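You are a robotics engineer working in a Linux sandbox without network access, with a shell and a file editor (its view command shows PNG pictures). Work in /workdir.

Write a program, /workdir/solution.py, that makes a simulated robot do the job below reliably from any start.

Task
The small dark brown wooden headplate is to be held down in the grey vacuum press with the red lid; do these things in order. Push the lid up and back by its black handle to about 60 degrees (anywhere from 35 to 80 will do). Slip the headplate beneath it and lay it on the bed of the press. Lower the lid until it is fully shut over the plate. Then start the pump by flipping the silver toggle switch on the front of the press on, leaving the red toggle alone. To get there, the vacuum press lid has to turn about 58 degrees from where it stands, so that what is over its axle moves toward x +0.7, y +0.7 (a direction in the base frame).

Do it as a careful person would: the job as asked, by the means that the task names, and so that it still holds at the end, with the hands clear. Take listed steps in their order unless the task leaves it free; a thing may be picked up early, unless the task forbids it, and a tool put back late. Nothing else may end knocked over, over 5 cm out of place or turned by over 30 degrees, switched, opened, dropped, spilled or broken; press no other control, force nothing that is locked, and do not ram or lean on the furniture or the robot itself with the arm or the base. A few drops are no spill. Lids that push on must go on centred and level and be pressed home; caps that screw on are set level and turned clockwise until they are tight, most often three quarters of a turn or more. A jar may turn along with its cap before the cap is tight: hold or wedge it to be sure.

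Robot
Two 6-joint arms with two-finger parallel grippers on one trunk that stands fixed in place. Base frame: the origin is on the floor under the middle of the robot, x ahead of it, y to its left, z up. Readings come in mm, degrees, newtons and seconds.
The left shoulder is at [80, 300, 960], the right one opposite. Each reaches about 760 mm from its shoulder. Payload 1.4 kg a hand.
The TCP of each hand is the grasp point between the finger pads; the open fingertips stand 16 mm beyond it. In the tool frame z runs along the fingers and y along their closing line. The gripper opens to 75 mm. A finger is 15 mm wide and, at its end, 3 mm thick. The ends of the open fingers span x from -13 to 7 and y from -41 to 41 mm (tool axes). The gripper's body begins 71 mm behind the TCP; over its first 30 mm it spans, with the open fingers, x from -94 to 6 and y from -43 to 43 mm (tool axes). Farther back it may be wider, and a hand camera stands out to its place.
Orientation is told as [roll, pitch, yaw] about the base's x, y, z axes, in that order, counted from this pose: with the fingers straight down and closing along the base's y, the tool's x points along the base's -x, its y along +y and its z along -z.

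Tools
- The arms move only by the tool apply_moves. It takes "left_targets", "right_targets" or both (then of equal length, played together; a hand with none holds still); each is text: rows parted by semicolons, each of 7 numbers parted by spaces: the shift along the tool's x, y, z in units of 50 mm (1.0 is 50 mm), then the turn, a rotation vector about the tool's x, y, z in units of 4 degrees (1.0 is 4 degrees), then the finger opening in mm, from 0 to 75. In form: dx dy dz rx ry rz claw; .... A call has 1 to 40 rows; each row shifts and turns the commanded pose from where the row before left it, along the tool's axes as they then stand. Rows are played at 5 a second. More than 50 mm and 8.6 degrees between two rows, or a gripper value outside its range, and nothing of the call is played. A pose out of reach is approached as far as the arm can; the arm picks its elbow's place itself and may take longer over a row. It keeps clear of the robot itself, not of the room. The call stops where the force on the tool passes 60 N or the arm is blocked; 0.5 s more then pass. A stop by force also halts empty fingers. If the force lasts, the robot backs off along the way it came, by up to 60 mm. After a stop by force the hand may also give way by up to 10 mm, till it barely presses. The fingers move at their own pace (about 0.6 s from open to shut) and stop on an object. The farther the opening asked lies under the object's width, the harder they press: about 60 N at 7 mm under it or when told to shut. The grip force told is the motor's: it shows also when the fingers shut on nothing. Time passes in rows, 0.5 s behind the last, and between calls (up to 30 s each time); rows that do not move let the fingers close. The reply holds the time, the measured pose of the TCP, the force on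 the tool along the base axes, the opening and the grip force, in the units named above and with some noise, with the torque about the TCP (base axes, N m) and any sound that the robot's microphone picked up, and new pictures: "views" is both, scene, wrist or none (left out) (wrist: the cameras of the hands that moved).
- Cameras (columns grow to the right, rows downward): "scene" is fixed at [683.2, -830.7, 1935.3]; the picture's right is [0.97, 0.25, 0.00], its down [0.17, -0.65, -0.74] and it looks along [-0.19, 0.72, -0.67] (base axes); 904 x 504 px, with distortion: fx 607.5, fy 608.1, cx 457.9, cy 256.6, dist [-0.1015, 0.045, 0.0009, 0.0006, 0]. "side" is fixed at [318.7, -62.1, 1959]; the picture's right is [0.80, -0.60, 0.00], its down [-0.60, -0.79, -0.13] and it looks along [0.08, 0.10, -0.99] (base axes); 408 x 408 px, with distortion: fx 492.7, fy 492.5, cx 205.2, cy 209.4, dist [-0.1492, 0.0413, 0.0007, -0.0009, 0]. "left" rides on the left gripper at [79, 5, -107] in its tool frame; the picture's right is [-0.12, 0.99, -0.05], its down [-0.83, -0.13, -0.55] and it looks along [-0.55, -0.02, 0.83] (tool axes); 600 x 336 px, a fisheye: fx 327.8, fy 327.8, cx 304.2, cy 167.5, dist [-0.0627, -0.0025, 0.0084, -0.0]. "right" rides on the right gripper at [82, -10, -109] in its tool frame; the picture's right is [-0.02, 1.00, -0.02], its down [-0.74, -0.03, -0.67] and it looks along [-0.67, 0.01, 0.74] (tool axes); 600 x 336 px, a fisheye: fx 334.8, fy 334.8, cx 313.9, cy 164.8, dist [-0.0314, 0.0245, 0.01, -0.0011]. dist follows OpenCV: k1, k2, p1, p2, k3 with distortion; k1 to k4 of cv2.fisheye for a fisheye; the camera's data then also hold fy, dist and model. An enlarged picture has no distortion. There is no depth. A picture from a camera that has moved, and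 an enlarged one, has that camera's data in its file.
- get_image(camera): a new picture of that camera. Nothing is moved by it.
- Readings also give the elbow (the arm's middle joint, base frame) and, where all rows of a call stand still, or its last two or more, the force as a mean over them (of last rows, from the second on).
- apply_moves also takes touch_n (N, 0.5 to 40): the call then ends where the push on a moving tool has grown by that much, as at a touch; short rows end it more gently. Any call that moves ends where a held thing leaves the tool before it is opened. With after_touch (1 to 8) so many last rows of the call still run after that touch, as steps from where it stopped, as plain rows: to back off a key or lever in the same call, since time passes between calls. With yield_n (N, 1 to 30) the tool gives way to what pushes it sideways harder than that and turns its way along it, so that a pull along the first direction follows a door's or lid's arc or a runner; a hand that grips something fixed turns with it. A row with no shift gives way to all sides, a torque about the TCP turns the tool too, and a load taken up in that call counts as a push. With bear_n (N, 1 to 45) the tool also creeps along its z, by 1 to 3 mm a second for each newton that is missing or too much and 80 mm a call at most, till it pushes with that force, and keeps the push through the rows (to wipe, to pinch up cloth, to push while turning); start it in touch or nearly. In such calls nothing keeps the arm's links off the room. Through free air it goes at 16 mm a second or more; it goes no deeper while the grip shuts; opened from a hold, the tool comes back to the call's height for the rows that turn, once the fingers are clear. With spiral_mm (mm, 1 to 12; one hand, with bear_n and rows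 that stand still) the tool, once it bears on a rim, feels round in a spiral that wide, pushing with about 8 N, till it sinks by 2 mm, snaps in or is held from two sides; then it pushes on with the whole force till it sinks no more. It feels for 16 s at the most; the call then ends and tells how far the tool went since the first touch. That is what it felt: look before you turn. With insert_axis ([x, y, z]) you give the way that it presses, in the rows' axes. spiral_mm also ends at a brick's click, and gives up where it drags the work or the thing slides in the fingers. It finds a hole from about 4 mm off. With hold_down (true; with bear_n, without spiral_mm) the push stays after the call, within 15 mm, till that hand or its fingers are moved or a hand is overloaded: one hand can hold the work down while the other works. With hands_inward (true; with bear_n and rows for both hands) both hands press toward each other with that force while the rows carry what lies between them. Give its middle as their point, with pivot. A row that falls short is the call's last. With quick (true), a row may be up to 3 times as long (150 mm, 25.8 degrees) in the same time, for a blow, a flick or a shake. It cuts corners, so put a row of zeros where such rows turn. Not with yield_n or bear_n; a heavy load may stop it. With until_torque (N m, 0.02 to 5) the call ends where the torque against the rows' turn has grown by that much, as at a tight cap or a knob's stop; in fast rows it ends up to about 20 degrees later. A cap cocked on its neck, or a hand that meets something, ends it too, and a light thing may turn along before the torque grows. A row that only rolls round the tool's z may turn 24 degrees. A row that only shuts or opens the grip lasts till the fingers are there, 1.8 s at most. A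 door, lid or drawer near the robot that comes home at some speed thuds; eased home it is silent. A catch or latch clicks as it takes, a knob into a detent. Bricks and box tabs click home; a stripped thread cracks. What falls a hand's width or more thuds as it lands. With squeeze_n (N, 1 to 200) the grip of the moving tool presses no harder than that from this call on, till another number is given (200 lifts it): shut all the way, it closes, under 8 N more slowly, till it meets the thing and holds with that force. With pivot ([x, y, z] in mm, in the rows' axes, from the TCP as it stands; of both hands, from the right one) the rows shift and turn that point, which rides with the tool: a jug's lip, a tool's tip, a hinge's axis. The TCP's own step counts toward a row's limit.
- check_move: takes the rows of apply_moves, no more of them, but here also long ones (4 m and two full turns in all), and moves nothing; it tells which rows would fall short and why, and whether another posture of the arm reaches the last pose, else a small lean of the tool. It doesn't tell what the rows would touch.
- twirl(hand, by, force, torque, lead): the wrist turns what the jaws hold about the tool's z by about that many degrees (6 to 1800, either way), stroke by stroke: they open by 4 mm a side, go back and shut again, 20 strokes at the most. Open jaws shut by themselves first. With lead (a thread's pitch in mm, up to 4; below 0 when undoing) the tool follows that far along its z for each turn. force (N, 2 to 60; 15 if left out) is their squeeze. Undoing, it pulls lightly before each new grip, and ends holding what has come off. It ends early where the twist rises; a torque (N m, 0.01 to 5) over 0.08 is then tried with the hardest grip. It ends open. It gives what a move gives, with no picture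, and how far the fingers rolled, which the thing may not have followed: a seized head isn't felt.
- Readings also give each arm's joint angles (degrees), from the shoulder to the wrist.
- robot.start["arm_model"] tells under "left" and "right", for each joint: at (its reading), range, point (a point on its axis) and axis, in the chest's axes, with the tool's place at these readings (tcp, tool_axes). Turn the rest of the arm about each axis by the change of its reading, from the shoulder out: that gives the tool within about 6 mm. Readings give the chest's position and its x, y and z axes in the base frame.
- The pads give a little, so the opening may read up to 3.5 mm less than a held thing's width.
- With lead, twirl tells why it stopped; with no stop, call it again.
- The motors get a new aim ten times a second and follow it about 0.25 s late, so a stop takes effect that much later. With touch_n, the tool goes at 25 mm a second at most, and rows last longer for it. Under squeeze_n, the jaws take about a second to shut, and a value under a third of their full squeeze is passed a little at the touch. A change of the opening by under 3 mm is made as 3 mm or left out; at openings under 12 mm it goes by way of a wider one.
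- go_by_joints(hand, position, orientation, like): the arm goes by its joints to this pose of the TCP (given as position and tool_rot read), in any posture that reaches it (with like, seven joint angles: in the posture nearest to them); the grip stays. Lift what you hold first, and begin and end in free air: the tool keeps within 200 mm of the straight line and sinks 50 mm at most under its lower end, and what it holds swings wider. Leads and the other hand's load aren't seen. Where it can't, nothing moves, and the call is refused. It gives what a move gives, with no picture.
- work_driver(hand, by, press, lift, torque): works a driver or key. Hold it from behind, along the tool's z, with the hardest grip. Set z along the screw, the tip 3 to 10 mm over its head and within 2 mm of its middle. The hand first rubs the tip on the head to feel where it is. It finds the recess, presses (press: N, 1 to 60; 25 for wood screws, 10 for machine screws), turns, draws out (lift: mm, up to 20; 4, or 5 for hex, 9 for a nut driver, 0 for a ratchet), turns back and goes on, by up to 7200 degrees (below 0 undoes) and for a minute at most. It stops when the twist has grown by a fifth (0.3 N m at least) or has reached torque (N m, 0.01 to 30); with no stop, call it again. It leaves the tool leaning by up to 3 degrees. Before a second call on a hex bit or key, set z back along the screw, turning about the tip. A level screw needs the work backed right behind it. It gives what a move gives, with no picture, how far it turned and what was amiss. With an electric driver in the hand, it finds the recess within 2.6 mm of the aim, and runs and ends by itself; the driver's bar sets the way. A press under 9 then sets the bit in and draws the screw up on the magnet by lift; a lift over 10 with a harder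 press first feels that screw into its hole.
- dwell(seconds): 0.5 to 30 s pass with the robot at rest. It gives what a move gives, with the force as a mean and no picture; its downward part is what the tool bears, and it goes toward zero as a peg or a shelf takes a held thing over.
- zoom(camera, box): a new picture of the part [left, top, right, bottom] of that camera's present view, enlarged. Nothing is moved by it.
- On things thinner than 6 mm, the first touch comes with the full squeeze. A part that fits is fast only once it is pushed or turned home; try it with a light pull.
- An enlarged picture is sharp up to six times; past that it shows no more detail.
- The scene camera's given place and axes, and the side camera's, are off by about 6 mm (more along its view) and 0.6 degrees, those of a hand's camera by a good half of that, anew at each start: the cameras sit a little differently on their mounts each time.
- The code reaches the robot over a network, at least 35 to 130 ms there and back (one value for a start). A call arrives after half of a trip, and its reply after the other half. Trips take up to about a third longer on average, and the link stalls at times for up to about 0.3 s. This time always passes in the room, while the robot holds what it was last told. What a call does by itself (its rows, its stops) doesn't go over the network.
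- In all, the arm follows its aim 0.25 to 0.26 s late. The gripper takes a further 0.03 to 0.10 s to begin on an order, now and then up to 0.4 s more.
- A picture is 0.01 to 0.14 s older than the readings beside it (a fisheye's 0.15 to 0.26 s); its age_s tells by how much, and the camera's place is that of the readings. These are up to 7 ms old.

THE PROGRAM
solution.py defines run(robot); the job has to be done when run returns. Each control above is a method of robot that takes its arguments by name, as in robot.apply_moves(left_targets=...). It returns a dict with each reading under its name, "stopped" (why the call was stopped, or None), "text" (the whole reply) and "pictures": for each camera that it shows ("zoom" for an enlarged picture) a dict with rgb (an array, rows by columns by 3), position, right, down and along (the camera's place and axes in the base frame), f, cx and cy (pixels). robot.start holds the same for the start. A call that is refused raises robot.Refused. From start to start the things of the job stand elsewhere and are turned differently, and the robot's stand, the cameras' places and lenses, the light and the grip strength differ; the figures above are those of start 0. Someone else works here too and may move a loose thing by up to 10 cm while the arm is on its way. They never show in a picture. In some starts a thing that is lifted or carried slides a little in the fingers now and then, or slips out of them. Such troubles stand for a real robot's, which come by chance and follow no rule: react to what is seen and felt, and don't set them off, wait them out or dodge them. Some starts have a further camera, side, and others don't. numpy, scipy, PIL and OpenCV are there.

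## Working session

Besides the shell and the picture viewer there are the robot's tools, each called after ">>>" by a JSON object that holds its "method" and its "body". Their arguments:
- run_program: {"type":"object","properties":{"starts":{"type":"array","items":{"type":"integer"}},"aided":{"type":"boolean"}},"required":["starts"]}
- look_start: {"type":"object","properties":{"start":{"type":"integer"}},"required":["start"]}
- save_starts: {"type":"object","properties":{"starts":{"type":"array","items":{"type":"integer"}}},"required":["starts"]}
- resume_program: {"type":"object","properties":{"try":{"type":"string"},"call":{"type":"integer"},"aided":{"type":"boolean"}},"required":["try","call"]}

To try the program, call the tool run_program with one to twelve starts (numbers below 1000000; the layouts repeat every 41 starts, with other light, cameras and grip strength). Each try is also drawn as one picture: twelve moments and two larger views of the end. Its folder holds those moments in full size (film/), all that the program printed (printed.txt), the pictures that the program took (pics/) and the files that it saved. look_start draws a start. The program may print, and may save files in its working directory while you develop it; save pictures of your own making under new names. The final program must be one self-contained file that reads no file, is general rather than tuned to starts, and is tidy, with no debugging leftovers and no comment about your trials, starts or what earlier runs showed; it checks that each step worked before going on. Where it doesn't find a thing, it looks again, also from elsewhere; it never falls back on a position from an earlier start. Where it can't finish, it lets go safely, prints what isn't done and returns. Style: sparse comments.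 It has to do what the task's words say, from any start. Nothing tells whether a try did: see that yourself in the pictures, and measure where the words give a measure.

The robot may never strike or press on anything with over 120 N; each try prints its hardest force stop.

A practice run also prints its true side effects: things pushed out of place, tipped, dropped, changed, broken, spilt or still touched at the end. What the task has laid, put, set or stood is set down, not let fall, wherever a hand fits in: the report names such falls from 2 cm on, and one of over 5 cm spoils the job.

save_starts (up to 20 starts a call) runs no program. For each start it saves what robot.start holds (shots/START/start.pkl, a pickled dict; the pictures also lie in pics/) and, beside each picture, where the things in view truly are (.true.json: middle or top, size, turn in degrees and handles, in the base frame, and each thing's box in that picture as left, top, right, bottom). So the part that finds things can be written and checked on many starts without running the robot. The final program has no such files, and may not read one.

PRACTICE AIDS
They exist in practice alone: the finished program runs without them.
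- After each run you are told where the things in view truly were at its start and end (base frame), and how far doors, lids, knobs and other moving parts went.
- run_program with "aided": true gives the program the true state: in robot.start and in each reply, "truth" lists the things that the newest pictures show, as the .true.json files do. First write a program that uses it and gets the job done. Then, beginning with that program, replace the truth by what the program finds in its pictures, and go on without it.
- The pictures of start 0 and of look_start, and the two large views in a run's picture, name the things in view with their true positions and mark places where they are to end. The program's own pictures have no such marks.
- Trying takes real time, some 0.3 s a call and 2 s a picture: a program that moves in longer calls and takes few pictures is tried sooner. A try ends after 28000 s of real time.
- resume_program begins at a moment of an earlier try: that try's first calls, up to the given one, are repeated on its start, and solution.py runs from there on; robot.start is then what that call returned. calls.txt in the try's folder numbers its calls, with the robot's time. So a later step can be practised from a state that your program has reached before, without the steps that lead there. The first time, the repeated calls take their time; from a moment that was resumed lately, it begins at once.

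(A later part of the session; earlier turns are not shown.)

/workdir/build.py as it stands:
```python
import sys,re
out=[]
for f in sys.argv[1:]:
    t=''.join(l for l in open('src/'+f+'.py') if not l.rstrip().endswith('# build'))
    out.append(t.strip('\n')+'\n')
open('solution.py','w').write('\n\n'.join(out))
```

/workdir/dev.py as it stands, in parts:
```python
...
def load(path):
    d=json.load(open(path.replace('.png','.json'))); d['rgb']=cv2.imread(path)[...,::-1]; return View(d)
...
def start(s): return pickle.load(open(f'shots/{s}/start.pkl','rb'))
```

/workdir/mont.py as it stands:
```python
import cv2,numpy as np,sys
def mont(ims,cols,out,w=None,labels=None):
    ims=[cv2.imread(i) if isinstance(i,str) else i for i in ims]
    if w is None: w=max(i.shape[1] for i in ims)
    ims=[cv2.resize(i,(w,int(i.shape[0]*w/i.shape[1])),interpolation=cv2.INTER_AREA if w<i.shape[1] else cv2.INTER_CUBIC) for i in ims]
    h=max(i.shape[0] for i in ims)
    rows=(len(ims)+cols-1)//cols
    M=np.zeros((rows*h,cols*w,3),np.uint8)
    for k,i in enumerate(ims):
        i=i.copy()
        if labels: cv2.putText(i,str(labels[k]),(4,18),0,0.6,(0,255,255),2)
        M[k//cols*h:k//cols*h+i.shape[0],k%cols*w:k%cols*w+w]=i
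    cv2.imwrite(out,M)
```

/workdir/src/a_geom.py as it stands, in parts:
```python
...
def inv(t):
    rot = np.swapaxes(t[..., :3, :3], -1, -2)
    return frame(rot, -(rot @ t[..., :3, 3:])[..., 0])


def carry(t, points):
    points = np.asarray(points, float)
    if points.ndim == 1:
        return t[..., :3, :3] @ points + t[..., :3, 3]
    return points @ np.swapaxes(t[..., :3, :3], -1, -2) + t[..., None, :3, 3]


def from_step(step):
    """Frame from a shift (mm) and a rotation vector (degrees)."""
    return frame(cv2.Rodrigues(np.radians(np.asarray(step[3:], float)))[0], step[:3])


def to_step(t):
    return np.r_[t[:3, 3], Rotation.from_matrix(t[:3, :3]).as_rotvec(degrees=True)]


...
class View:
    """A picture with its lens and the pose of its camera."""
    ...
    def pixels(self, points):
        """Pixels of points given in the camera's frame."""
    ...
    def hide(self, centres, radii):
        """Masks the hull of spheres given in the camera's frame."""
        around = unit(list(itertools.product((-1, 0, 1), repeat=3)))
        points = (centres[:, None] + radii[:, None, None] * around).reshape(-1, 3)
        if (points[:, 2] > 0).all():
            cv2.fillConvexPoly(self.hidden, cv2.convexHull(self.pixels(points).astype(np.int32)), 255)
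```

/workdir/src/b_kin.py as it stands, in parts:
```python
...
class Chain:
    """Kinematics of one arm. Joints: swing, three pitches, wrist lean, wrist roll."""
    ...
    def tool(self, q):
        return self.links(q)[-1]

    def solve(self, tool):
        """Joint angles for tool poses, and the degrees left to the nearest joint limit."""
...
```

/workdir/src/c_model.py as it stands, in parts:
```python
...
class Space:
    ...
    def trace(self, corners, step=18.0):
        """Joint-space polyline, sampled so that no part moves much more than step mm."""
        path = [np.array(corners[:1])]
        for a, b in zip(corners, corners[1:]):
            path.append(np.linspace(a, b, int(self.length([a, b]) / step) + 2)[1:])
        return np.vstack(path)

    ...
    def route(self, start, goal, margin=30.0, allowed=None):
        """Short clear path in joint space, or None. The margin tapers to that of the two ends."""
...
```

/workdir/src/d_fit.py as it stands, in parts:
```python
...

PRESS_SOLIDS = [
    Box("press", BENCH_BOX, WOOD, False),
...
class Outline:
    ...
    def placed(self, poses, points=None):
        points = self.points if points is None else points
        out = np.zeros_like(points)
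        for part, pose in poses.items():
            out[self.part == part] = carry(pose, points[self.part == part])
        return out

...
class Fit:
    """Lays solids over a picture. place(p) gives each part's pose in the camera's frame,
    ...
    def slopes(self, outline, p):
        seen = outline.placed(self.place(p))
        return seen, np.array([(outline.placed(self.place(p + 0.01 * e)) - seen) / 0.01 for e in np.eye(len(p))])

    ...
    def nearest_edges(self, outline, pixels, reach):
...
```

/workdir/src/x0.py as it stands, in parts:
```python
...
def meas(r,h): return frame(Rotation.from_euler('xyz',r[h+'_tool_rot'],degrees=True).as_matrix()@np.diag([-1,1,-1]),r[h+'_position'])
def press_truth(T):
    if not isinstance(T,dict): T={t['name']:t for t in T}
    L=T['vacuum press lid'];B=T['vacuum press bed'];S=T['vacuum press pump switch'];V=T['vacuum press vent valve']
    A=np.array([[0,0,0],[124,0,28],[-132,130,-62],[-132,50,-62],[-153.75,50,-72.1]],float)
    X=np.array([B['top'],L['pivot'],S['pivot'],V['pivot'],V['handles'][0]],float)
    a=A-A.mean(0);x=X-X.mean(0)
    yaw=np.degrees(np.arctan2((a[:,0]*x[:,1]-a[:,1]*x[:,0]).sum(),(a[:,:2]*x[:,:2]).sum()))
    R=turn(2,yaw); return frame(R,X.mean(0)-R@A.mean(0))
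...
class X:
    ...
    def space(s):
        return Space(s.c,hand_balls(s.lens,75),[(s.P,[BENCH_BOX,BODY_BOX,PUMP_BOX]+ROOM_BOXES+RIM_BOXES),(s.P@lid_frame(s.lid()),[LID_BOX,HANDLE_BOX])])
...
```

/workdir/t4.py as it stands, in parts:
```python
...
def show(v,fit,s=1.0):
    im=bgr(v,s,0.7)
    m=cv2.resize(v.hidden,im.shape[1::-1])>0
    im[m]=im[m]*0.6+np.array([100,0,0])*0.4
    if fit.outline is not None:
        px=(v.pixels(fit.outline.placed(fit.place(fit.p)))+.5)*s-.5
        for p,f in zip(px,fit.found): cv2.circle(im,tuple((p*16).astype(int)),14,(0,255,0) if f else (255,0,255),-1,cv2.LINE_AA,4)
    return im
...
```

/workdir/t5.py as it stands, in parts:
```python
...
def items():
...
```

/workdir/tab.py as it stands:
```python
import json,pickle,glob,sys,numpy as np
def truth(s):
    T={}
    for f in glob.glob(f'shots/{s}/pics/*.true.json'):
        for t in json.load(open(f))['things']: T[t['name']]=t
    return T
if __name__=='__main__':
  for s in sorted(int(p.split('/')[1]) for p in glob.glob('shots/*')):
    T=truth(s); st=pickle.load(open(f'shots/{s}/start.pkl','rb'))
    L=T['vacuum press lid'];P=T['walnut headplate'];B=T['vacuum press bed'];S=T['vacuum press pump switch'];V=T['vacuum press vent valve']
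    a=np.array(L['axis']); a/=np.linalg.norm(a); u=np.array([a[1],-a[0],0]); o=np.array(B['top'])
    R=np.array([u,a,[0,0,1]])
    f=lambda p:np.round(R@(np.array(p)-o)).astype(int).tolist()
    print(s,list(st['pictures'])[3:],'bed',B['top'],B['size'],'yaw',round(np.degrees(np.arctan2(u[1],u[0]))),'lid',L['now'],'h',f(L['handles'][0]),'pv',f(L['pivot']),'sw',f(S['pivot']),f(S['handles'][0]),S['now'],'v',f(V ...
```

View /workdir/v/a.png

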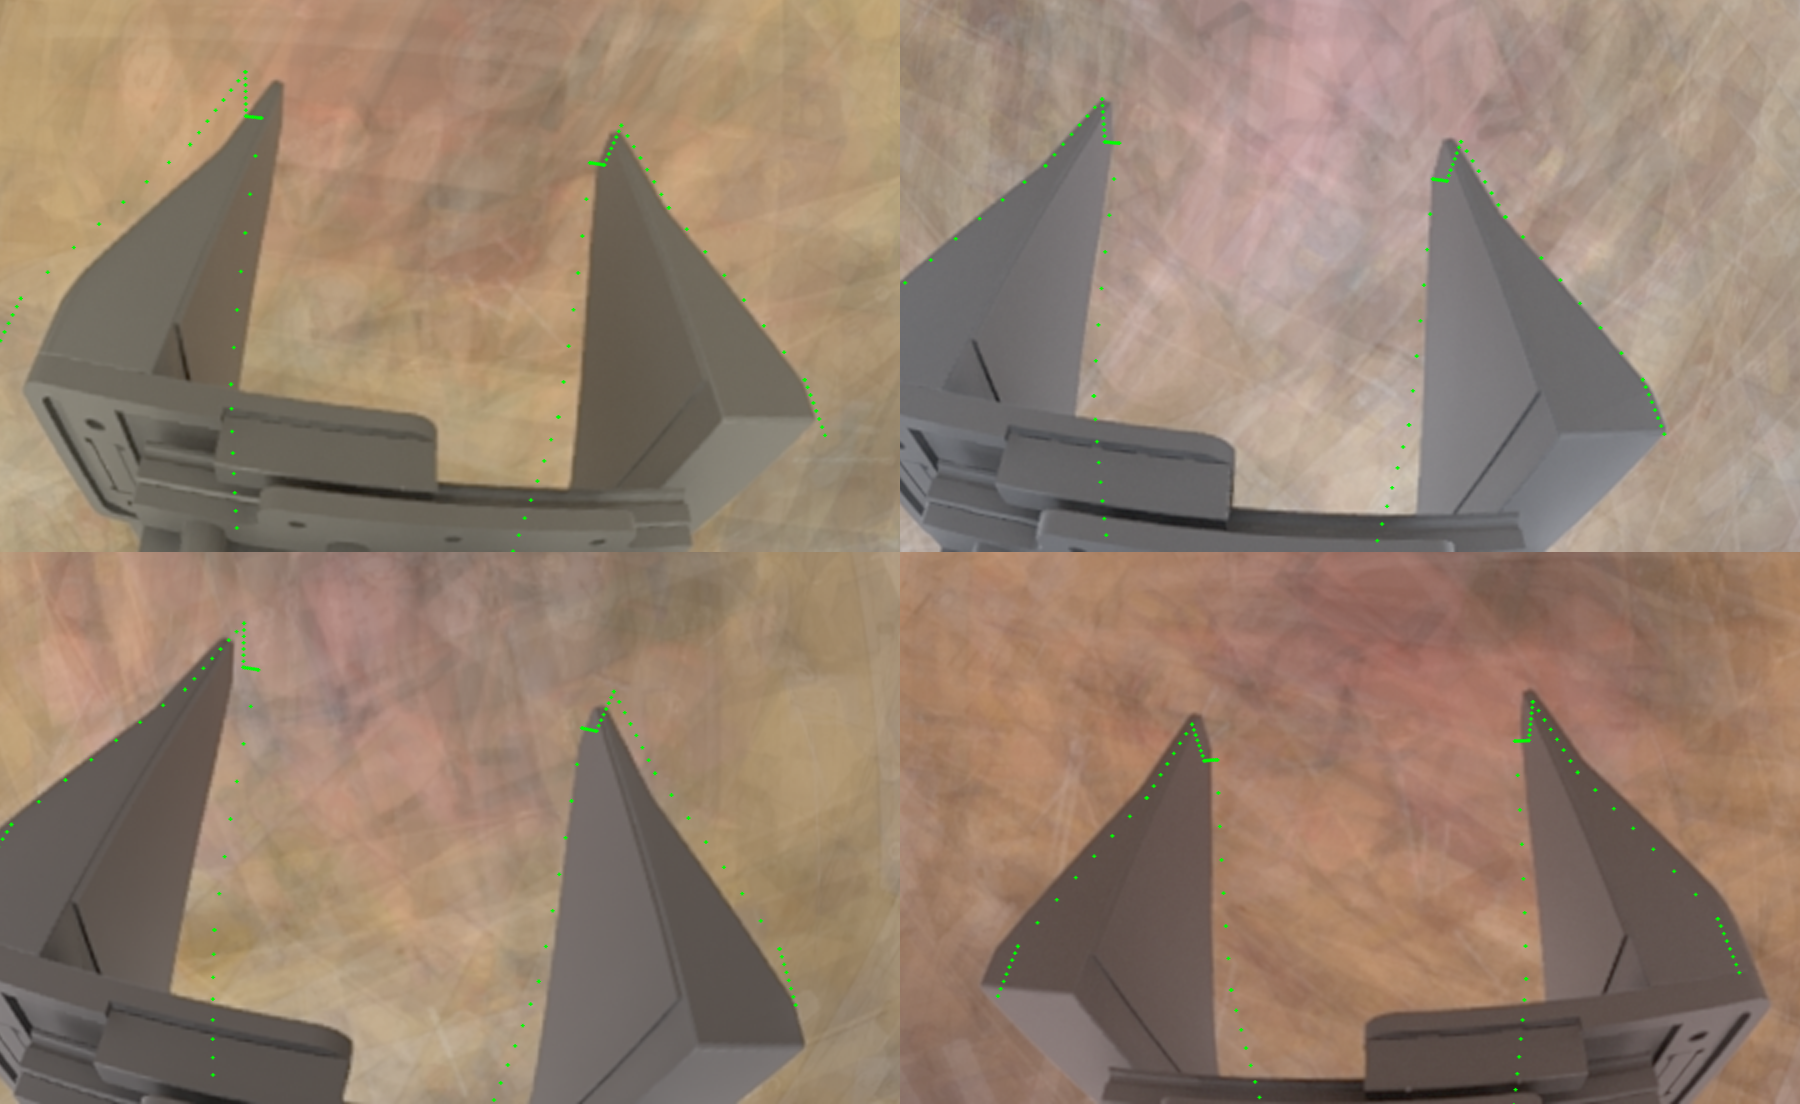

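```bash
cd /workdir && python - <<'E'
t=open('src/d_fit.py').read()
t=t.replace('''PRESS_SOLIDS = [''','''class Fan:
    """Triangles that share their first corner."""

    def __init__(self, part, corners, paint):
        self.part, self.paint, self.edged, self.corners = part, paint, True, np.array(corners, float)

    def hit(self, eye, rays):
        near = np.full(len(rays), np.inf)
        for a, b in self.edges(eye):
            mix = rays @ np.linalg.inv(np.array([self.corners[0], a, b]) - eye)
            inside = (mix > 0).all(1)
            near[inside] = np.minimum(near[inside], 1 / mix[inside].sum(1))
        return near

    def edges(self, eye):
        return zip(self.corners[1:], self.corners[2:])


PRESS_SOLIDS = [''',1)
open('src/d_fit.py','w').write(t)
E
cat > t11.py <<'E'
from t5 import *
for s in (25,5,10,3,27,1):
    st=start(s);print(s,[Chain(st['arm_model'][h],np.array(st['chest position'])).base for h in('left','right')])
c=Chain(st['arm_model']['left'],np.array(st['chest position']));print(c.low,c.high)
K0=np.array([(7,37.5,-63),(7,61,-63),(7,61,-52),(7,45,-12),(7,40.5,15.5),(7,38,16),(-5,37.5,16),(-42,41,-19)],float)
def sol(K): return [Fan('hand',K*[1,s,1],(40,38,36)) for s in(1,-1)]
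V=[]
for s in range(30):
    st=start(s)
    for h in('left','right'):
        v=View(st['pictures'][h]);V.append((s,h,v,inv(v.pose)@meas(st,h)))
for x in items()[::5]: V.append((x['s'],x['h']+'*',View(dict(x['v'].__dict__,**{k:x['v'].pose[:3,i] for i,k in enumerate(('right','down','along','position'))},f=x['v'].focal[0],cx=x['v'].centre[0],cy=x['v'].centre[1],model='fisheye')),inv(x['v'].pose)@x['M']))
SG=np.array([2.5,2.5,5,.3,.3,.3]);K=K0.copy()
free=[(1,1),(2,1),(2,2),(3,1),(3,2),(4,1),(4,2),(5,1),(6,0),(7,1)]
for it in range(5):
    S=sol(K);H=np.eye(len(free))/9;g=np.zeros(len(free));F=[]
    for s,h,v,C in V:
        v.hidden[:]=0;b=np.array([(x,y,-72,9) for x in (-90,0) for y in (-60,-30,0,30,60)],float);v.hide(carry(C,b[:,:3]),b[:,3])
        place=lambda p,C=C:{'hand':inv(from_step(p*SG))@C}
        f=Fit(v,S,place,6);F.append(f)
        if f.share<.6: continue
        o=f.outline;seen,sl=f.slopes(o,f.p);px=v.pixels(seen);reach=(6,5,4,3,3)[it]
        off,st=f.nearest_edges(o,px,reach);A=(((v.pixels(seen+.01*sl)-px)*o.normal).sum(-1)/.01).T
        sg=np.sign(o.points[:,1]);Pm=o.points.copy();Pm[:,1]*=sg
        a,b=K[1:-1],K[2:];u=np.clip(((Pm[:,None]-a)*(b-a)).sum(-1)/((b-a)**2).sum(-1),0,1);seg=np.linalg.norm(a+u[...,None]*(b-a)-Pm[:,None],axis=-1).argmin(1);u=u[np.arange(len(u)),seg]
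        B=[]
        for i,j in free:
            Q=o.points.copy();Q[:,j]+=.1*((seg+1==i)*(1-u)+(seg+2==i)*u)*(sg if j==1 else 1)
            B.append(((v.pixels(o.placed(place(f.p),Q))-px)*o.normal).sum(-1)/.1)
        B=np.array(B).T;w=o.weight*st/(1+(off/(reach/2.5))**2)**2/4
        AA=np.linalg.inv(A.T*w@A+np.eye(6));AB=A.T*w@B
        H+=B.T*w@B-AB.T@AA@AB;g+=B.T@(w*off)-AB.T@AA@(A.T@(w*off)-f.p)
    for (i,j),e in zip(free,np.linalg.solve(H,g)): K[i,j]+=e
    print(np.mean([f.share for f in F]).round(3),K.round(1).tolist())
print(np.round([100*f.share for f in F]));P=np.array([f.p*SG for f in F if f.share>.6]);print(P.mean(0),P.std(0))
for (s,h,v,C),f in zip(V,F):
    if '*' in h: print(s,h,f.p*SG,np.sqrt(np.diag(f.spread))*SG)
ims=[show(V[i][2],F[i]) for i in np.argsort([f.share for f in F])[[0,1,2,3,6,10,20,40,60]]]
cv2.imwrite('v/a.png',np.vstack([np.hstack(ims[i:i+3]) for i in range(0,9,3)]))
E
time python t11.py
```

```text
25 [array([ 59.9, 300.1, 960. ]), array([  59.9, -299.9,  960. ])]
5 [array([ 59.9, 300. , 960. ]), array([  59.9, -300. ,  960. ])]
10 [array([ 60. , 300. , 960.1]), array([  60. , -300. ,  960.1])]
3 [array([ 60. , 300.2, 960. ]), array([  60. , -299.8,  960. ])]
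27 [array([ 60.1, 300.2, 960.1]), array([  60.1, -299.8,  960.1])]
1 [array([ 59.8, 300.1, 959.9]), array([  59.8, -299.9,  959.9])]
[-173.  -88.    2.  -88.  -88. -118.] [148. 118. 175.  88.  88. 118.]
0.723 [[7.0, 37.5, -63.0], [7.0, 60.8, -63.0], [7.0, 60.7, -50.6], [7.0, 44.8, -12.0], [7.0, 40.1, 14.1], [7.0, 37.9, 16.0], [-5.4, 37.5, 16.0], [-42.0, 40.1, -19.0]]
0.768 [[7.0, 37.5, -63.0], [7.0, 60.8, -63.0], [7.0, 60.7, -50.4], [7.0, 44.8, -11.9], [7.0, 40.2, 14.2], [7.0, 37.9, 16.0], [-5.4, 37.5, 16.0], [-42.0, 40.0, -19.0]]
0.769 [[7.0, 37.5, -63.0], [7.0, 60.8, -63.0], [7.0, 60.7, -50.3], [7.0, 44.9, -11.8], [7.0, 40.2, 14.3], [7.0, 37.9, 16.0], [-5.4, 37.5, 16.0], [-42.0, 40.0, -19.0]]
0.769 [[7.0, 37.5, -63.0], [7.0, 60.7, -63.0], [7.0, 60.7, -50.3], [7.0, 44.8, -11.9], [7.0, 40.2, 14.2], [7.0, 37.9, 16.0], [-5.5, 37.5, 16.0], [-42.0, 40.0, -19.0]]
0.768 [[7.0, 37.5, -63.0], [7.0, 60.7, -63.0], [7.0, 60.6, -50.3], [7.0, 44.8, -12.0], [7.0, 40.1, 14.1], [7.0, 37.9, 16.0], [-5.5, 37.5, 16.0], [-42.0, 40.0, -19.0]]
[89. 95. 77. 83. 95. 85. 78. 74. 88. 92. 93. 69. 78. 60. 67. 93. 84. 81. 86. 95. 56. 90. 66. 89. 61. 90. 56. 79. 61. 86. 84. 87. 78. 90. 73. 87. 95. 88. 70. 94. 92. 80.
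 57. 90. 94. 86. 82. 90. 81. 58. 63. 87. 76. 92. 93. 93. 72. 94. 91. 72. 49. 86. 61. 64. 56. 64. 41. 58. 54. 44. 77. 68. 65. 80. 67. 65. 36.]
[ 0.5 -0.8 -0.1  0.   0.  -0. ] [2.3 2.3 4.  0.1 0.1 0.1]
25 right* [-2.7 -0.2 -7.   0.  -0.1 -0. ] [0.8 0.9 1.2 0.3 0.3 0.3]
25 right* [-2.4 -0.2 -7.3  0.1 -0.1 -0.1] [0.8 0.8 1.  0.3 0.3 0.2]
25 right* [-2.3 -1.1 -6.1  0.  -0.1 -0. ] [0.8 0.8 1.1 0.3 0.3 0.3]
5 left* [-4.6  2.7  0.8 -0.  -0.1  0.1] [0.8 0.7 1.1 0.3 0.3 0.3]
5 left* [-5.3  2.3  0.8 -0.  -0.2  0.1] [0.8 0.7 1.2 0.3 0.3 0.3]
5 left* [-5.1  3.2  0.6 -0.1 -0.1  0.1] [0.8 0.7 1.1 0.3 0.3 0.3]
10 right* [ 0.6 -0.1 -0.1 -0.   0.   0. ] [0.8 0.9 1.9 0.3 0.3 0.3]
10 right* [ 1.2 -0.5  0.7  0.   0.1  0. ] [0.7 0.8 1.3 0.3 0.3 0.2]
10 right* [ 0.7 -0.1  0.7 -0.   0.1  0.1] [0.7 0.7 1.1 0.3 0.3 0.2]
3 left* [ 0.3  2.3  4.9 -0.   0.1  0. ] [0.8 0.8 1.3 0.3 0.3 0.3]
3 left* [-0.2  2.2  4.7 -0.   0.   0.1] [0.7 0.7 0.9 0.3 0.3 0.2]
3 left* [-0.1  2.   5.6 -0.   0.   0.1] [0.7 0.7 1.1 0.3 0.3 0.2]
27 right* [ 2.4 -2.8  6.1  0.1  0.  -0.1] [0.7 0.7 1.2 0.3 0.3 0.2]
27 right* [ 2.7 -3.1  7.1  0.1  0.1 -0. ] [0.7 0.6 0.9 0.3 0.3 0.2]
1 left* [-0.3  0.3  1.2 -0.   0.   0. ] [0.7 0.6 1.2 0.3 0.3 0.2]
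1 left* [-0.2 -0.1  0.8 -0.   0.   0.1] [0.7 0.7 1.  0.3 0.3 0.2]
1 left* [-0.9 -0.6  0.9  0.  -0.   0. ] [0.8 0.7 1.3 0.3 0.3 0.3]
real	0m18.664s
user	0m34.845s
sys	0m1.493s
```

View /workdir/v/a.png

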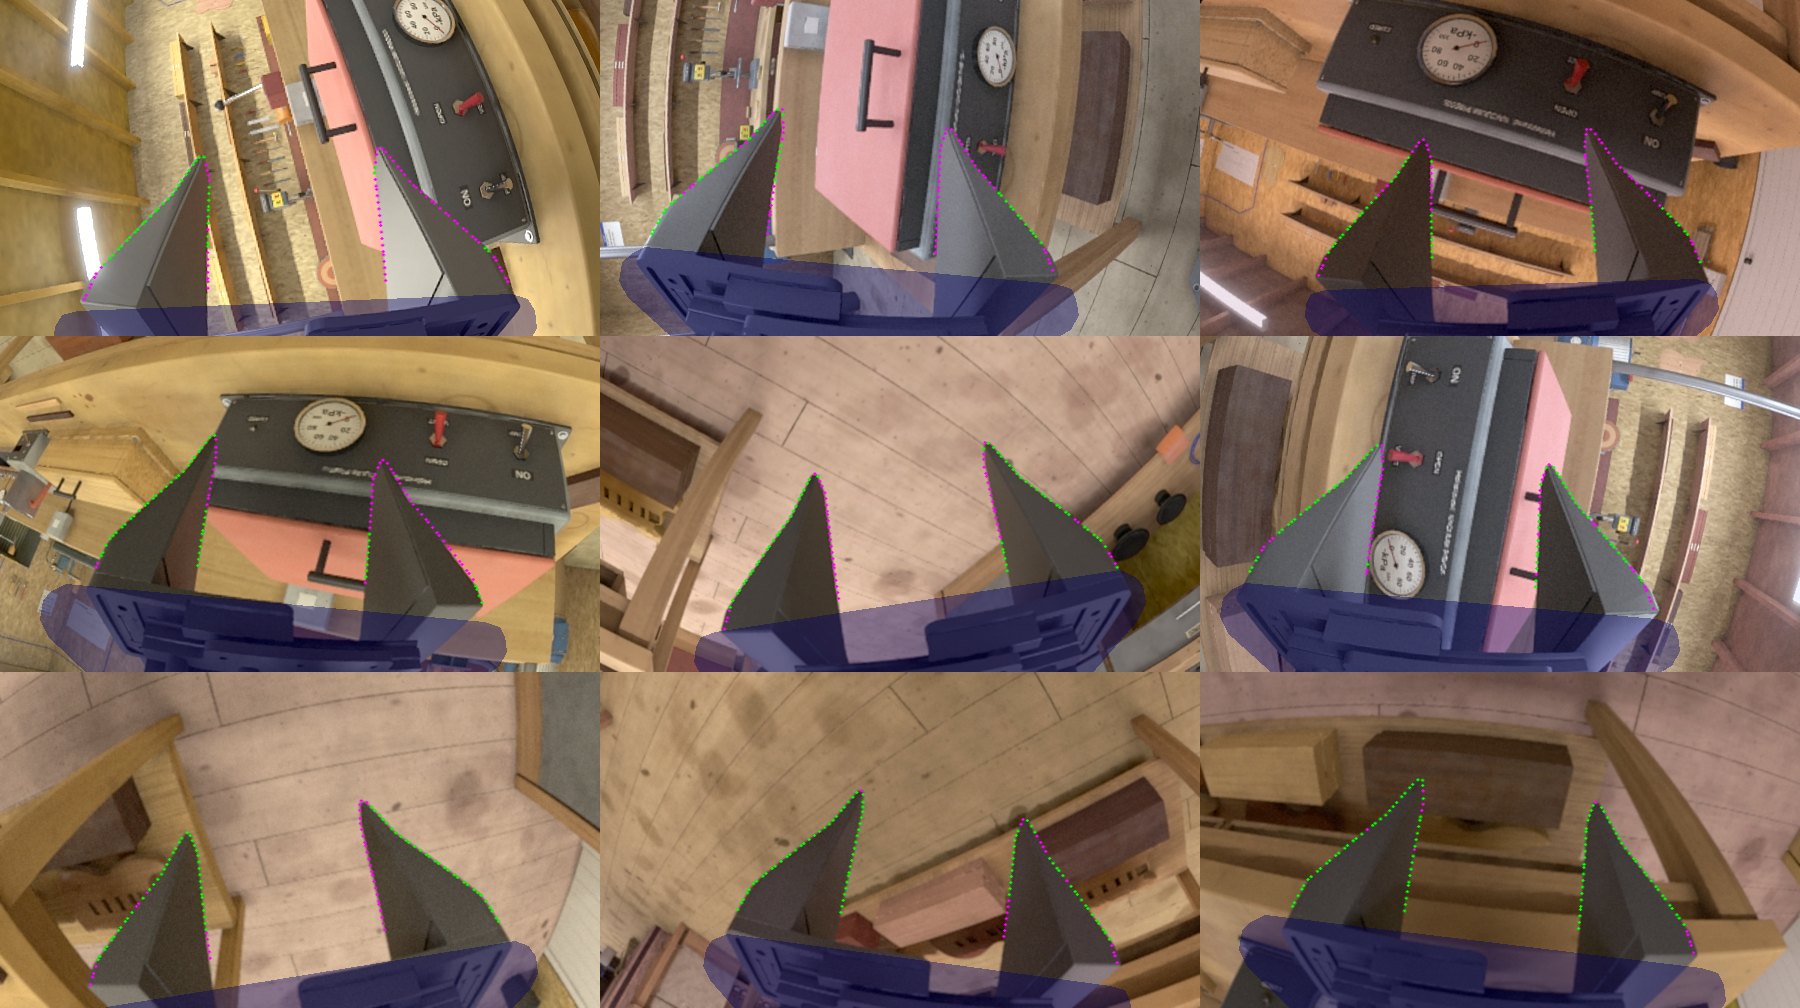

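```bash
cd /workdir && cat > src/x4.py <<'E'
def run(robot):
    P=press_truth(robot.start['truth'])
    x=X(robot,'left' if P[1,3]<0 else 'right');h=x.h;c=x.c
    rng=np.random.default_rng(0);L=[]
    def go(path,tag):
        Q=[x.cmd]+list(c.tool(path))
        rows=';'.join(' '.join('%.4f'%v for v in to_step(inv(a)@b)/[50,50,50,4,4,4])+' 75' for a,b in zip(Q,Q[1:]))
        r=robot.apply_moves(**{h+'_targets':rows});x.cmd=Q[-1]
        L.append((tag,path[-1],{k:v for k,v in r.items() if k not in('pictures','truth')}))
    sp=x.space();sg=1 if h=='left' else -1
    q0=np.array([60*sg,10,70,30,0,0.]);q=c.solve(x.cmd)[0]
    path=sp.route(q,q0,45)[1:]
    for i in range(0,len(path),40): go(path[i:i+40],'a')
    T=x.cmd;q=q0
    r=robot.go_by_joints(hand=h,position=T[:3,3].tolist(),orientation=Rotation.from_matrix(T[:3,:3]@np.diag([-1,1,-1])).as_euler('xyz',degrees=True).tolist(),like=L[-1][2][h+'_joint angles'])
    L.append(('sync',q0,{k:v for k,v in r.items() if k not in('pictures','truth')}))
    for i in range(90):
        size=[15,3,1,1,.4,.4][i%6]
        n=(q0 if size==15 else q)+rng.normal(size=6)*size
        go(sp.trace([q,n],18 if size==15 else 6)[1:][:40],size);q=L[-1][1]
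        if i%12==0:
            r=robot.dwell(seconds=1);L.append(('dwell',q,{k:v for k,v in r.items() if k not in('pictures','truth')}))
    for b in (40,30,22,16,12,8,5):
        n=np.array([60*sg,65-b/2,b+13.8,-13.8,0,90.]);path=sp.trace([q,n])[1:]
        for i in range(0,len(path),40): go(path[i:i+40],'ext')
        q=n
    pickle.dump((c,L),open('log.pkl','wb'))
E
python build.py a_geom b_kin c_model x0 x4
```

```text
(no output)
```

>>> {"method": "run_program", "body": {"starts": [25,5,10], "aided": true}}

```text
start 25: the program crashed; ended at 191 s after 107 calls; force stops 0; side effects: none; picture: runs/007_start25/film.png
truly, at the start (base frame, mm): vacuum press lid middle [542.0, -242.0, 1007.0], turned to -0.0 degrees (shut 0.0, open 95.0); walnut headplate middle [461.0, 31.0, 869.0], turned 140.0 degrees; vacuum press bed top [544.0, -242.0, 976.0], turned -83.0 degrees; vacuum press pump switch middle [381.0, -131.0, 906.0], turned to -0.0 degrees (shut 0.0, open 50.0); vacuum press vent valve middle [391.0, -210.0, 906.0], turned to -0.0 degrees (shut 0.0, open 50.0); vacuum press diaphragm middle [544.0, -242.0, 1000.0], slid to -0.0 (shut 0.0, open 20.0)
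truly, at the end (base frame, mm): vacuum press lid middle [542.0, -242.0, 1007.0], turned to -0.0 degrees (shut 0.0, open 95.0); walnut headplate middle [461.0, 31.0, 869.0], turned 140.0 degrees; vacuum press bed top [544.0, -242.0, 976.0], turned -83.0 degrees; vacuum press pump switch middle [381.0, -131.0, 906.0], turned to -0.0 degrees (shut 0.0, open 50.0); vacuum press vent valve middle [391.0, -210.0, 906.0], turned to -0.0 degrees (shut 0.0, open 50.0); vacuum press diaphragm middle [544.0, -242.0, 1000.0], slid to -0.0 (shut 0.0, open 20.0)
truly, parts that move: vacuum press lid turns from 0 (shut) to 95 (open) degrees: -0 at the start, -0 to -0 on the way, -0 at the end; vacuum press pump switch turns from 0 (shut) to 50 (open) degrees: -0 at the start, -0 to -0 on the way, -0 at the end; vacuum press vent valve turns from 0 (shut) to 50 (open) degrees: -0 at the start, -0 to -0 on the way, -0 at the end; vacuum press diaphragm slides from 0 (shut) to 20 (open) mm: -0 at the start, -0 to -0 on the way, -0 at the end
Traceback (most recent call last):
  File "solution.py", line 470, in run
    pickle.dump((c,L),open('log.pkl','wb'))
    ~~~~~~~~~~~^^^^^^^^^^^^^^^^^^^^^^^^^^^^
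_pickle.PicklingError: Can't pickle <class '<run_path>.Chain'>: import of module '<run_path>' failed

start 5: the program crashed; ended at 198 s after 107 calls; force stops 0; side effects: none; picture: runs/007_start5/film.png
truly, at the start (base frame, mm): vacuum press lid middle [382.0, 661.0, 1003.0], turned to -0.0 degrees (shut 0.0, open 95.0); walnut headplate middle [86.0, 705.0, 865.0], turned -51.0 degrees; vacuum press bed top [382.0, 663.0, 972.0], turned 0.0 degrees; vacuum press pump switch middle [251.0, 515.0, 903.0], turned to -0.0 degrees (shut 0.0, open 50.0); vacuum press vent valve middle [331.0, 515.0, 903.0], turned to -0.0 degrees (shut 0.0, open 50.0)
truly, at the end (base frame, mm): vacuum press lid middle [382.0, 661.0, 1003.0], turned to -0.0 degrees (shut 0.0, open 95.0); walnut headplate middle [86.0, 705.0, 865.0], turned -51.0 degrees; vacuum press bed top [382.0, 663.0, 972.0], turned 0.0 degrees; vacuum press pump switch middle [251.0, 515.0, 903.0], turned to -0.0 degrees (shut 0.0, open 50.0); vacuum press vent valve middle [331.0, 515.0, 903.0], turned to -0.0 degrees (shut 0.0, open 50.0)
truly, parts that move: vacuum press lid turns from 0 (shut) to 95 (open) degrees: -0 at the start, -0 to -0 on the way, -0 at the end; vacuum press pump switch turns from 0 (shut) to 50 (open) degrees: -0 at the start, -0 to -0 on the way, -0 at the end; vacuum press vent valve turns from 0 (shut) to 50 (open) degrees: -0 at the start, -0 to -0 on the way, -0 at the end
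Traceback (most recent call last):
  File "solution.py", line 470, in run
    pickle.dump((c,L),open('log.pkl','wb'))
    ~~~~~~~~~~~^^^^^^^^^^^^^^^^^^^^^^^^^^^^
_pickle.PicklingError: Can't pickle <class '<run_path>.Chain'>: import of module '<run_path>' failed

start 10: the program crashed; ended at 200 s after 107 calls; force stops 0; side effects: none; picture: runs/007_start10/film.png
truly, at the start (base frame, mm): vacuum press lid middle [595.0, -380.0, 1012.0], turned to -0.0 degrees (shut 0.0, open 95.0); walnut headplate middle [639.0, -130.0, 874.0], turned 179.0 degrees; vacuum press bed top [597.0, -381.0, 981.0], turned -97.0 degrees; vacuum press pump switch middle [465.0, -235.0, 912.0], turned to -0.0 degrees (shut 0.0, open 50.0); vacuum press vent valve middle [456.0, -314.0, 912.0], turned to -0.0 degrees (shut 0.0, open 50.0)
truly, at the end (base frame, mm): vacuum press lid middle [595.0, -380.0, 1012.0], turned to -0.0 degrees (shut 0.0, open 95.0); walnut headplate middle [639.0, -130.0, 874.0], turned 179.0 degrees; vacuum press bed top [597.0, -381.0, 981.0], turned -97.0 degrees; vacuum press pump switch middle [465.0, -235.0, 912.0], turned to -0.0 degrees (shut 0.0, open 50.0); vacuum press vent valve middle [456.0, -314.0, 912.0], turned to -0.0 degrees (shut 0.0, open 50.0)
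truly, parts that move: vacuum press lid turns from 0 (shut) to 95 (open) degrees: -0 at the start, -0 to -0 on the way, -0 at the end; vacuum press pump switch turns from 0 (shut) to 50 (open) degrees: -0 at the start, -0 to -0 on the way, -0 at the end; vacuum press vent valve turns from 0 (shut) to 50 (open) degrees: -0 at the start, -0 to -0 on the way, -0 at the end
Traceback (most recent call last):
  File "solution.py", line 470, in run
    pickle.dump((c,L),open('log.pkl','wb'))
    ~~~~~~~~~~~^^^^^^^^^^^^^^^^^^^^^^^^^^^^
_pickle.PicklingError: Can't pickle <class '<run_path>.Chain'>: import of module '<run_path>' failed
```

```bash
cd /workdir && sed -i 's/pickle.dump((c,L)/pickle.dump(L/' src/x4.py && python build.py a_geom b_kin c_model x0 x4
```

```text
(no output)
```

>>> {"method": "run_program", "body": {"starts": [25,5], "aided": true}}

```text
start 25: the program ran to its end; ended at 191 s after 107 calls; force stops 0; side effects: none; picture: runs/008_start25/film.png
truly, at the start (base frame, mm): vacuum press lid middle [542.0, -242.0, 1007.0], turned to -0.0 degrees (shut 0.0, open 95.0); walnut headplate middle [461.0, 31.0, 869.0], turned 140.0 degrees; vacuum press bed top [544.0, -242.0, 976.0], turned -83.0 degrees; vacuum press pump switch middle [381.0, -131.0, 906.0], turned to -0.0 degrees (shut 0.0, open 50.0); vacuum press vent valve middle [391.0, -210.0, 906.0], turned to -0.0 degrees (shut 0.0, open 50.0); vacuum press diaphragm middle [544.0, -242.0, 1000.0], slid to -0.0 (shut 0.0, open 20.0)
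truly, at the end (base frame, mm): vacuum press lid middle [542.0, -242.0, 1007.0], turned to -0.0 degrees (shut 0.0, open 95.0); walnut headplate middle [461.0, 31.0, 869.0], turned 140.0 degrees; vacuum press bed top [544.0, -242.0, 976.0], turned -83.0 degrees; vacuum press pump switch middle [381.0, -131.0, 906.0], turned to -0.0 degrees (shut 0.0, open 50.0); vacuum press vent valve middle [391.0, -210.0, 906.0], turned to -0.0 degrees (shut 0.0, open 50.0); vacuum press diaphragm middle [544.0, -242.0, 1000.0], slid to -0.0 (shut 0.0, open 20.0)
truly, parts that move: vacuum press lid turns from 0 (shut) to 95 (open) degrees: -0 at the start, -0 to -0 on the way, -0 at the end; vacuum press pump switch turns from 0 (shut) to 50 (open) degrees: -0 at the start, -0 to -0 on the way, -0 at the end; vacuum press vent valve turns from 0 (shut) to 50 (open) degrees: -0 at the start, -0 to -0 on the way, -0 at the end; vacuum press diaphragm slides from 0 (shut) to 20 (open) mm: -0 at the start, -0 to -0 on the way, -0 at the end

start 5: the program ran to its end; ended at 198 s after 107 calls; force stops 0; side effects: none; picture: runs/008_start5/film.png
truly, at the start (base frame, mm): vacuum press lid middle [382.0, 661.0, 1003.0], turned to -0.0 degrees (shut 0.0, open 95.0); walnut headplate middle [86.0, 705.0, 865.0], turned -51.0 degrees; vacuum press bed top [382.0, 663.0, 972.0], turned 0.0 degrees; vacuum press pump switch middle [251.0, 515.0, 903.0], turned to -0.0 degrees (shut 0.0, open 50.0); vacuum press vent valve middle [331.0, 515.0, 903.0], turned to -0.0 degrees (shut 0.0, open 50.0)
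truly, at the end (base frame, mm): vacuum press lid middle [382.0, 661.0, 1003.0], turned to -0.0 degrees (shut 0.0, open 95.0); walnut headplate middle [86.0, 705.0, 865.0], turned -51.0 degrees; vacuum press bed top [382.0, 663.0, 972.0], turned 0.0 degrees; vacuum press pump switch middle [251.0, 515.0, 903.0], turned to -0.0 degrees (shut 0.0, open 50.0); vacuum press vent valve middle [331.0, 515.0, 903.0], turned to -0.0 degrees (shut 0.0, open 50.0)
truly, parts that move: vacuum press lid turns from 0 (shut) to 95 (open) degrees: -0 at the start, -0 to -0 on the way, -0 at the end; vacuum press pump switch turns from 0 (shut) to 50 (open) degrees: -0 at the start, -0 to -0 on the way, -0 at the end; vacuum press vent valve turns from 0 (shut) to 50 (open) degrees: -0 at the start, -0 to -0 on the way, -0 at the end
```

```bash
cd /workdir && cat > t12.py <<'E'
from dev import *
from d_fit import *
np.set_printoptions(precision=2,suppress=True,linewidth=190)
for s,h in((25,'left'),(5,'right')):
    L=pickle.load(open(glob.glob(f'runs/008_start{s}/log.pkl')[0],'rb'));st=start(s);c=Chain(st['arm_model'][h],np.array(st['chest position']))
    Q=np.array([l[1] for l in L]);M=np.array([c.solve(meas(l[2],h))[0] for l in L]);E=Q-M;dM=np.diff(M,axis=0,prepend=M[:1])
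    TQ=[]
    for l,m in zip(L,M):
        T=c.tool(m);J=np.array([np.r_[(c.tool(m+.01*e)[:3,3]-T[:3,3])/1000,Rotation.from_matrix(c.tool(m+.01*e)[:3,:3]@T[:3,:3].T).as_rotvec()]/np.radians(.01) for e in np.eye(6)])
        TQ.append(-J@np.r_[l[2][h+'_ft_force'],l[2][h+'_moment']])
    TQ=np.array(TQ)
    print('K',[np.polyfit(np.radians(E[:-7,j]),TQ[:-7,j],1).round(2).tolist() for j in range(6)])
    for j in range(6):
        e=E[:-7,j];d=dM[:-7,j];o=[]
        for lo,hi in((-999,-4),(-4,-1),(-1,-.12),(.12,1),(1,4),(4,999)):
            k=(d>lo)&(d<hi);o.append('%5.2f±%.2f'%(e[k].mean(),e[k].std()))
        k=abs(d)<.12;print(j,*o,'stuck',e[k].min().round(2),e[k].max().round(2))
    for l,e,d in zip(L,E,dM):
        if l[0] in('ext','sync') or (l[0]=='dwell' and s==25): print(l[0],l[1][2].round(1),e,d if l[0]!='ext' else '',l[2]['stopped'],[x for x in l[2]['text'].split('\n') if not x.startswith(('left_','right_','chest','clock','left joints','right joints'))] if l[0]=='ext' else '')
E
python t12.py
```

```text
K [[41.17, -0.02], [7.83, -0.15], [23.92, -0.14], [13.37, -0.22], [-1.44, 0.01], [6.42, -0.0]]
0 -0.07±0.15 -0.17±0.15 -0.11±0.21  0.22±0.17  0.26±0.16  0.17±0.21 stuck -0.4 0.46
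1 -0.47±0.22 -0.52±0.17 -0.11±0.34  0.55±0.37  0.54±0.34  0.66±0.39 stuck -0.69 1.5
2  0.03±0.32 -0.43±0.63 -0.65±0.46 -0.22±0.59 -0.20±0.90 -0.01±0.60 stuck -0.8 0.57
3 -0.50±0.41 -0.32±0.50 -0.15±0.42  0.30±0.31  0.34±0.20  0.32±0.36 stuck -0.85 0.8
4 -0.34±0.20 -0.22±0.31 -0.13±0.25  0.20±0.33  0.41±0.13  0.24±0.25 stuck -0.49 0.53
5 -0.32±0.18 -0.22±0.15 -0.20±0.16  0.17±0.17  0.21±0.15  0.23±0.24 stuck -0.54 0.43
sync 70.0 [ 0.2  -0.49 -0.42 -0.38  0.14 -0.18] [ 0.1   0.01  0.01 -0.32  0.   -0.  ] None 
dwell 79.6 [ 0.28 -0.36 -0.38  0.42 -0.2   0.3 ] [-0.01  0.06 -0.04  0.08 -0.01  0.01] None 
dwell 97.3 [ 0.25 -0.46 -0.14 -0.02  0.17 -0.48] [ 0.01  0.05 -0.09  0.11 -0.1   0.03] None 
dwell 41.5 [ 0.46 -0.28  0.32 -0.66 -0.07 -0.04] [ 0.   -0.04  0.09 -0.05  0.    0.  ] None 
dwell 57.0 [-0.04 -0.15  0.22 -0.06  0.41 -0.45] [-0.05  0.   -0.    0.   -0.04 -0.03] None 
dwell 52.4 [-0.09  0.57 -0.22 -0.51  0.43 -0.02] [-0.04 -0.02  0.09 -0.26  0.09  0.08] None 
dwell 84.2 [-0.11  1.5  -1.14  0.52 -0.39 -0.21] [ 0.02 -0.04  0.14 -0.12  0.06  0.1 ] None 
dwell 67.7 [-0.26  0.89 -0.8   0.51 -0.34  0.17] [-0.    0.04 -0.02  0.   -0.08 -0.07] None 
dwell 69.9 [ 0.35  0.51 -0.24  0.8   0.26 -0.3 ] [ 0.03 -0.    0.    0.01  0.11  0.06] None 
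ext 53.8 [-0.1   1.19 -1.32 -0.47 -0.08  0.31]  None []
ext 43.8 [-0.02  1.58 -2.01 -0.07 -0.11  0.12]  None []
ext 35.8 [ 0.03  1.58 -2.13  0.65  0.15  0.06]  None []
ext 29.8 [ 0.05  1.81 -2.22  0.81  0.17  0.05]  None []
ext 25.8 [ 0.05  1.28 -1.47  0.59  0.05 -0.02]  None []
ext 21.8 [ 0.06  2.18 -3.06  0.89  0.06 -0.02]  None []
ext 18.8 [ 0.09  2.67 -4.04  1.47  0.08 -0.03]  None []
K [[47.94, -0.07], [4.92, -0.09], [38.62, -0.1], [11.26, -0.22], [1.31, 0.03], [6.48, 0.0]]
0 -0.07±0.23 -0.17±0.10 -0.07±0.15  0.19±0.13  0.17±0.08  0.14±0.11 stuck -0.2 0.3
1 -0.38±0.15 -0.35±0.14 -0.08±0.40  0.54±0.32  0.62±0.18  0.66±0.52 stuck -0.72 1.43
2 -0.34±0.54 -0.45±0.79 -0.32±0.31  0.07±0.39 -0.27±0.60  0.13±0.35 stuck -1.78 0.57
3 -0.54±0.21 -0.29±0.35 -0.12±0.40 -0.06±0.31  0.34±0.35  0.56±0.33 stuck -1.12 1.17
4 -0.35±0.24 -0.27±0.24 -0.18±0.24  0.24±0.26  0.38±0.17  0.31±0.31 stuck -0.55 0.66
5 -0.24±0.20 -0.27±0.12 -0.26±0.17  0.14±0.17  0.21±0.21  0.24±0.13 stuck -0.45 0.42
sync 70.0 [-0.14 -0.72 -0.01 -0.58 -0.14  0.02] [-0.06  0.03 -0.06  0.03 -0.07  0.05] None 
ext 53.8 [-0.13  0.99 -0.74 -0.55  0.01  0.4 ]  None []
ext 43.8 [-0.02  1.12 -1.17  0.26  0.08 -0.02]  None []
ext 35.8 [-0.02  1.42 -2.08  0.75  0.17 -0.04]  None []
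ext 29.8 [ 0.    1.47 -1.92  0.55  0.26 -0.19]  None []
ext 25.8 [ 0.05  1.89 -2.56  0.97  0.3  -0.21]  None []
ext 21.8 [ 0.06  2.4  -3.68  1.28  0.34 -0.13]  None []
ext 18.8 [ 0.04  3.21 -5.45  2.04  0.24 -0.31]  None []
```

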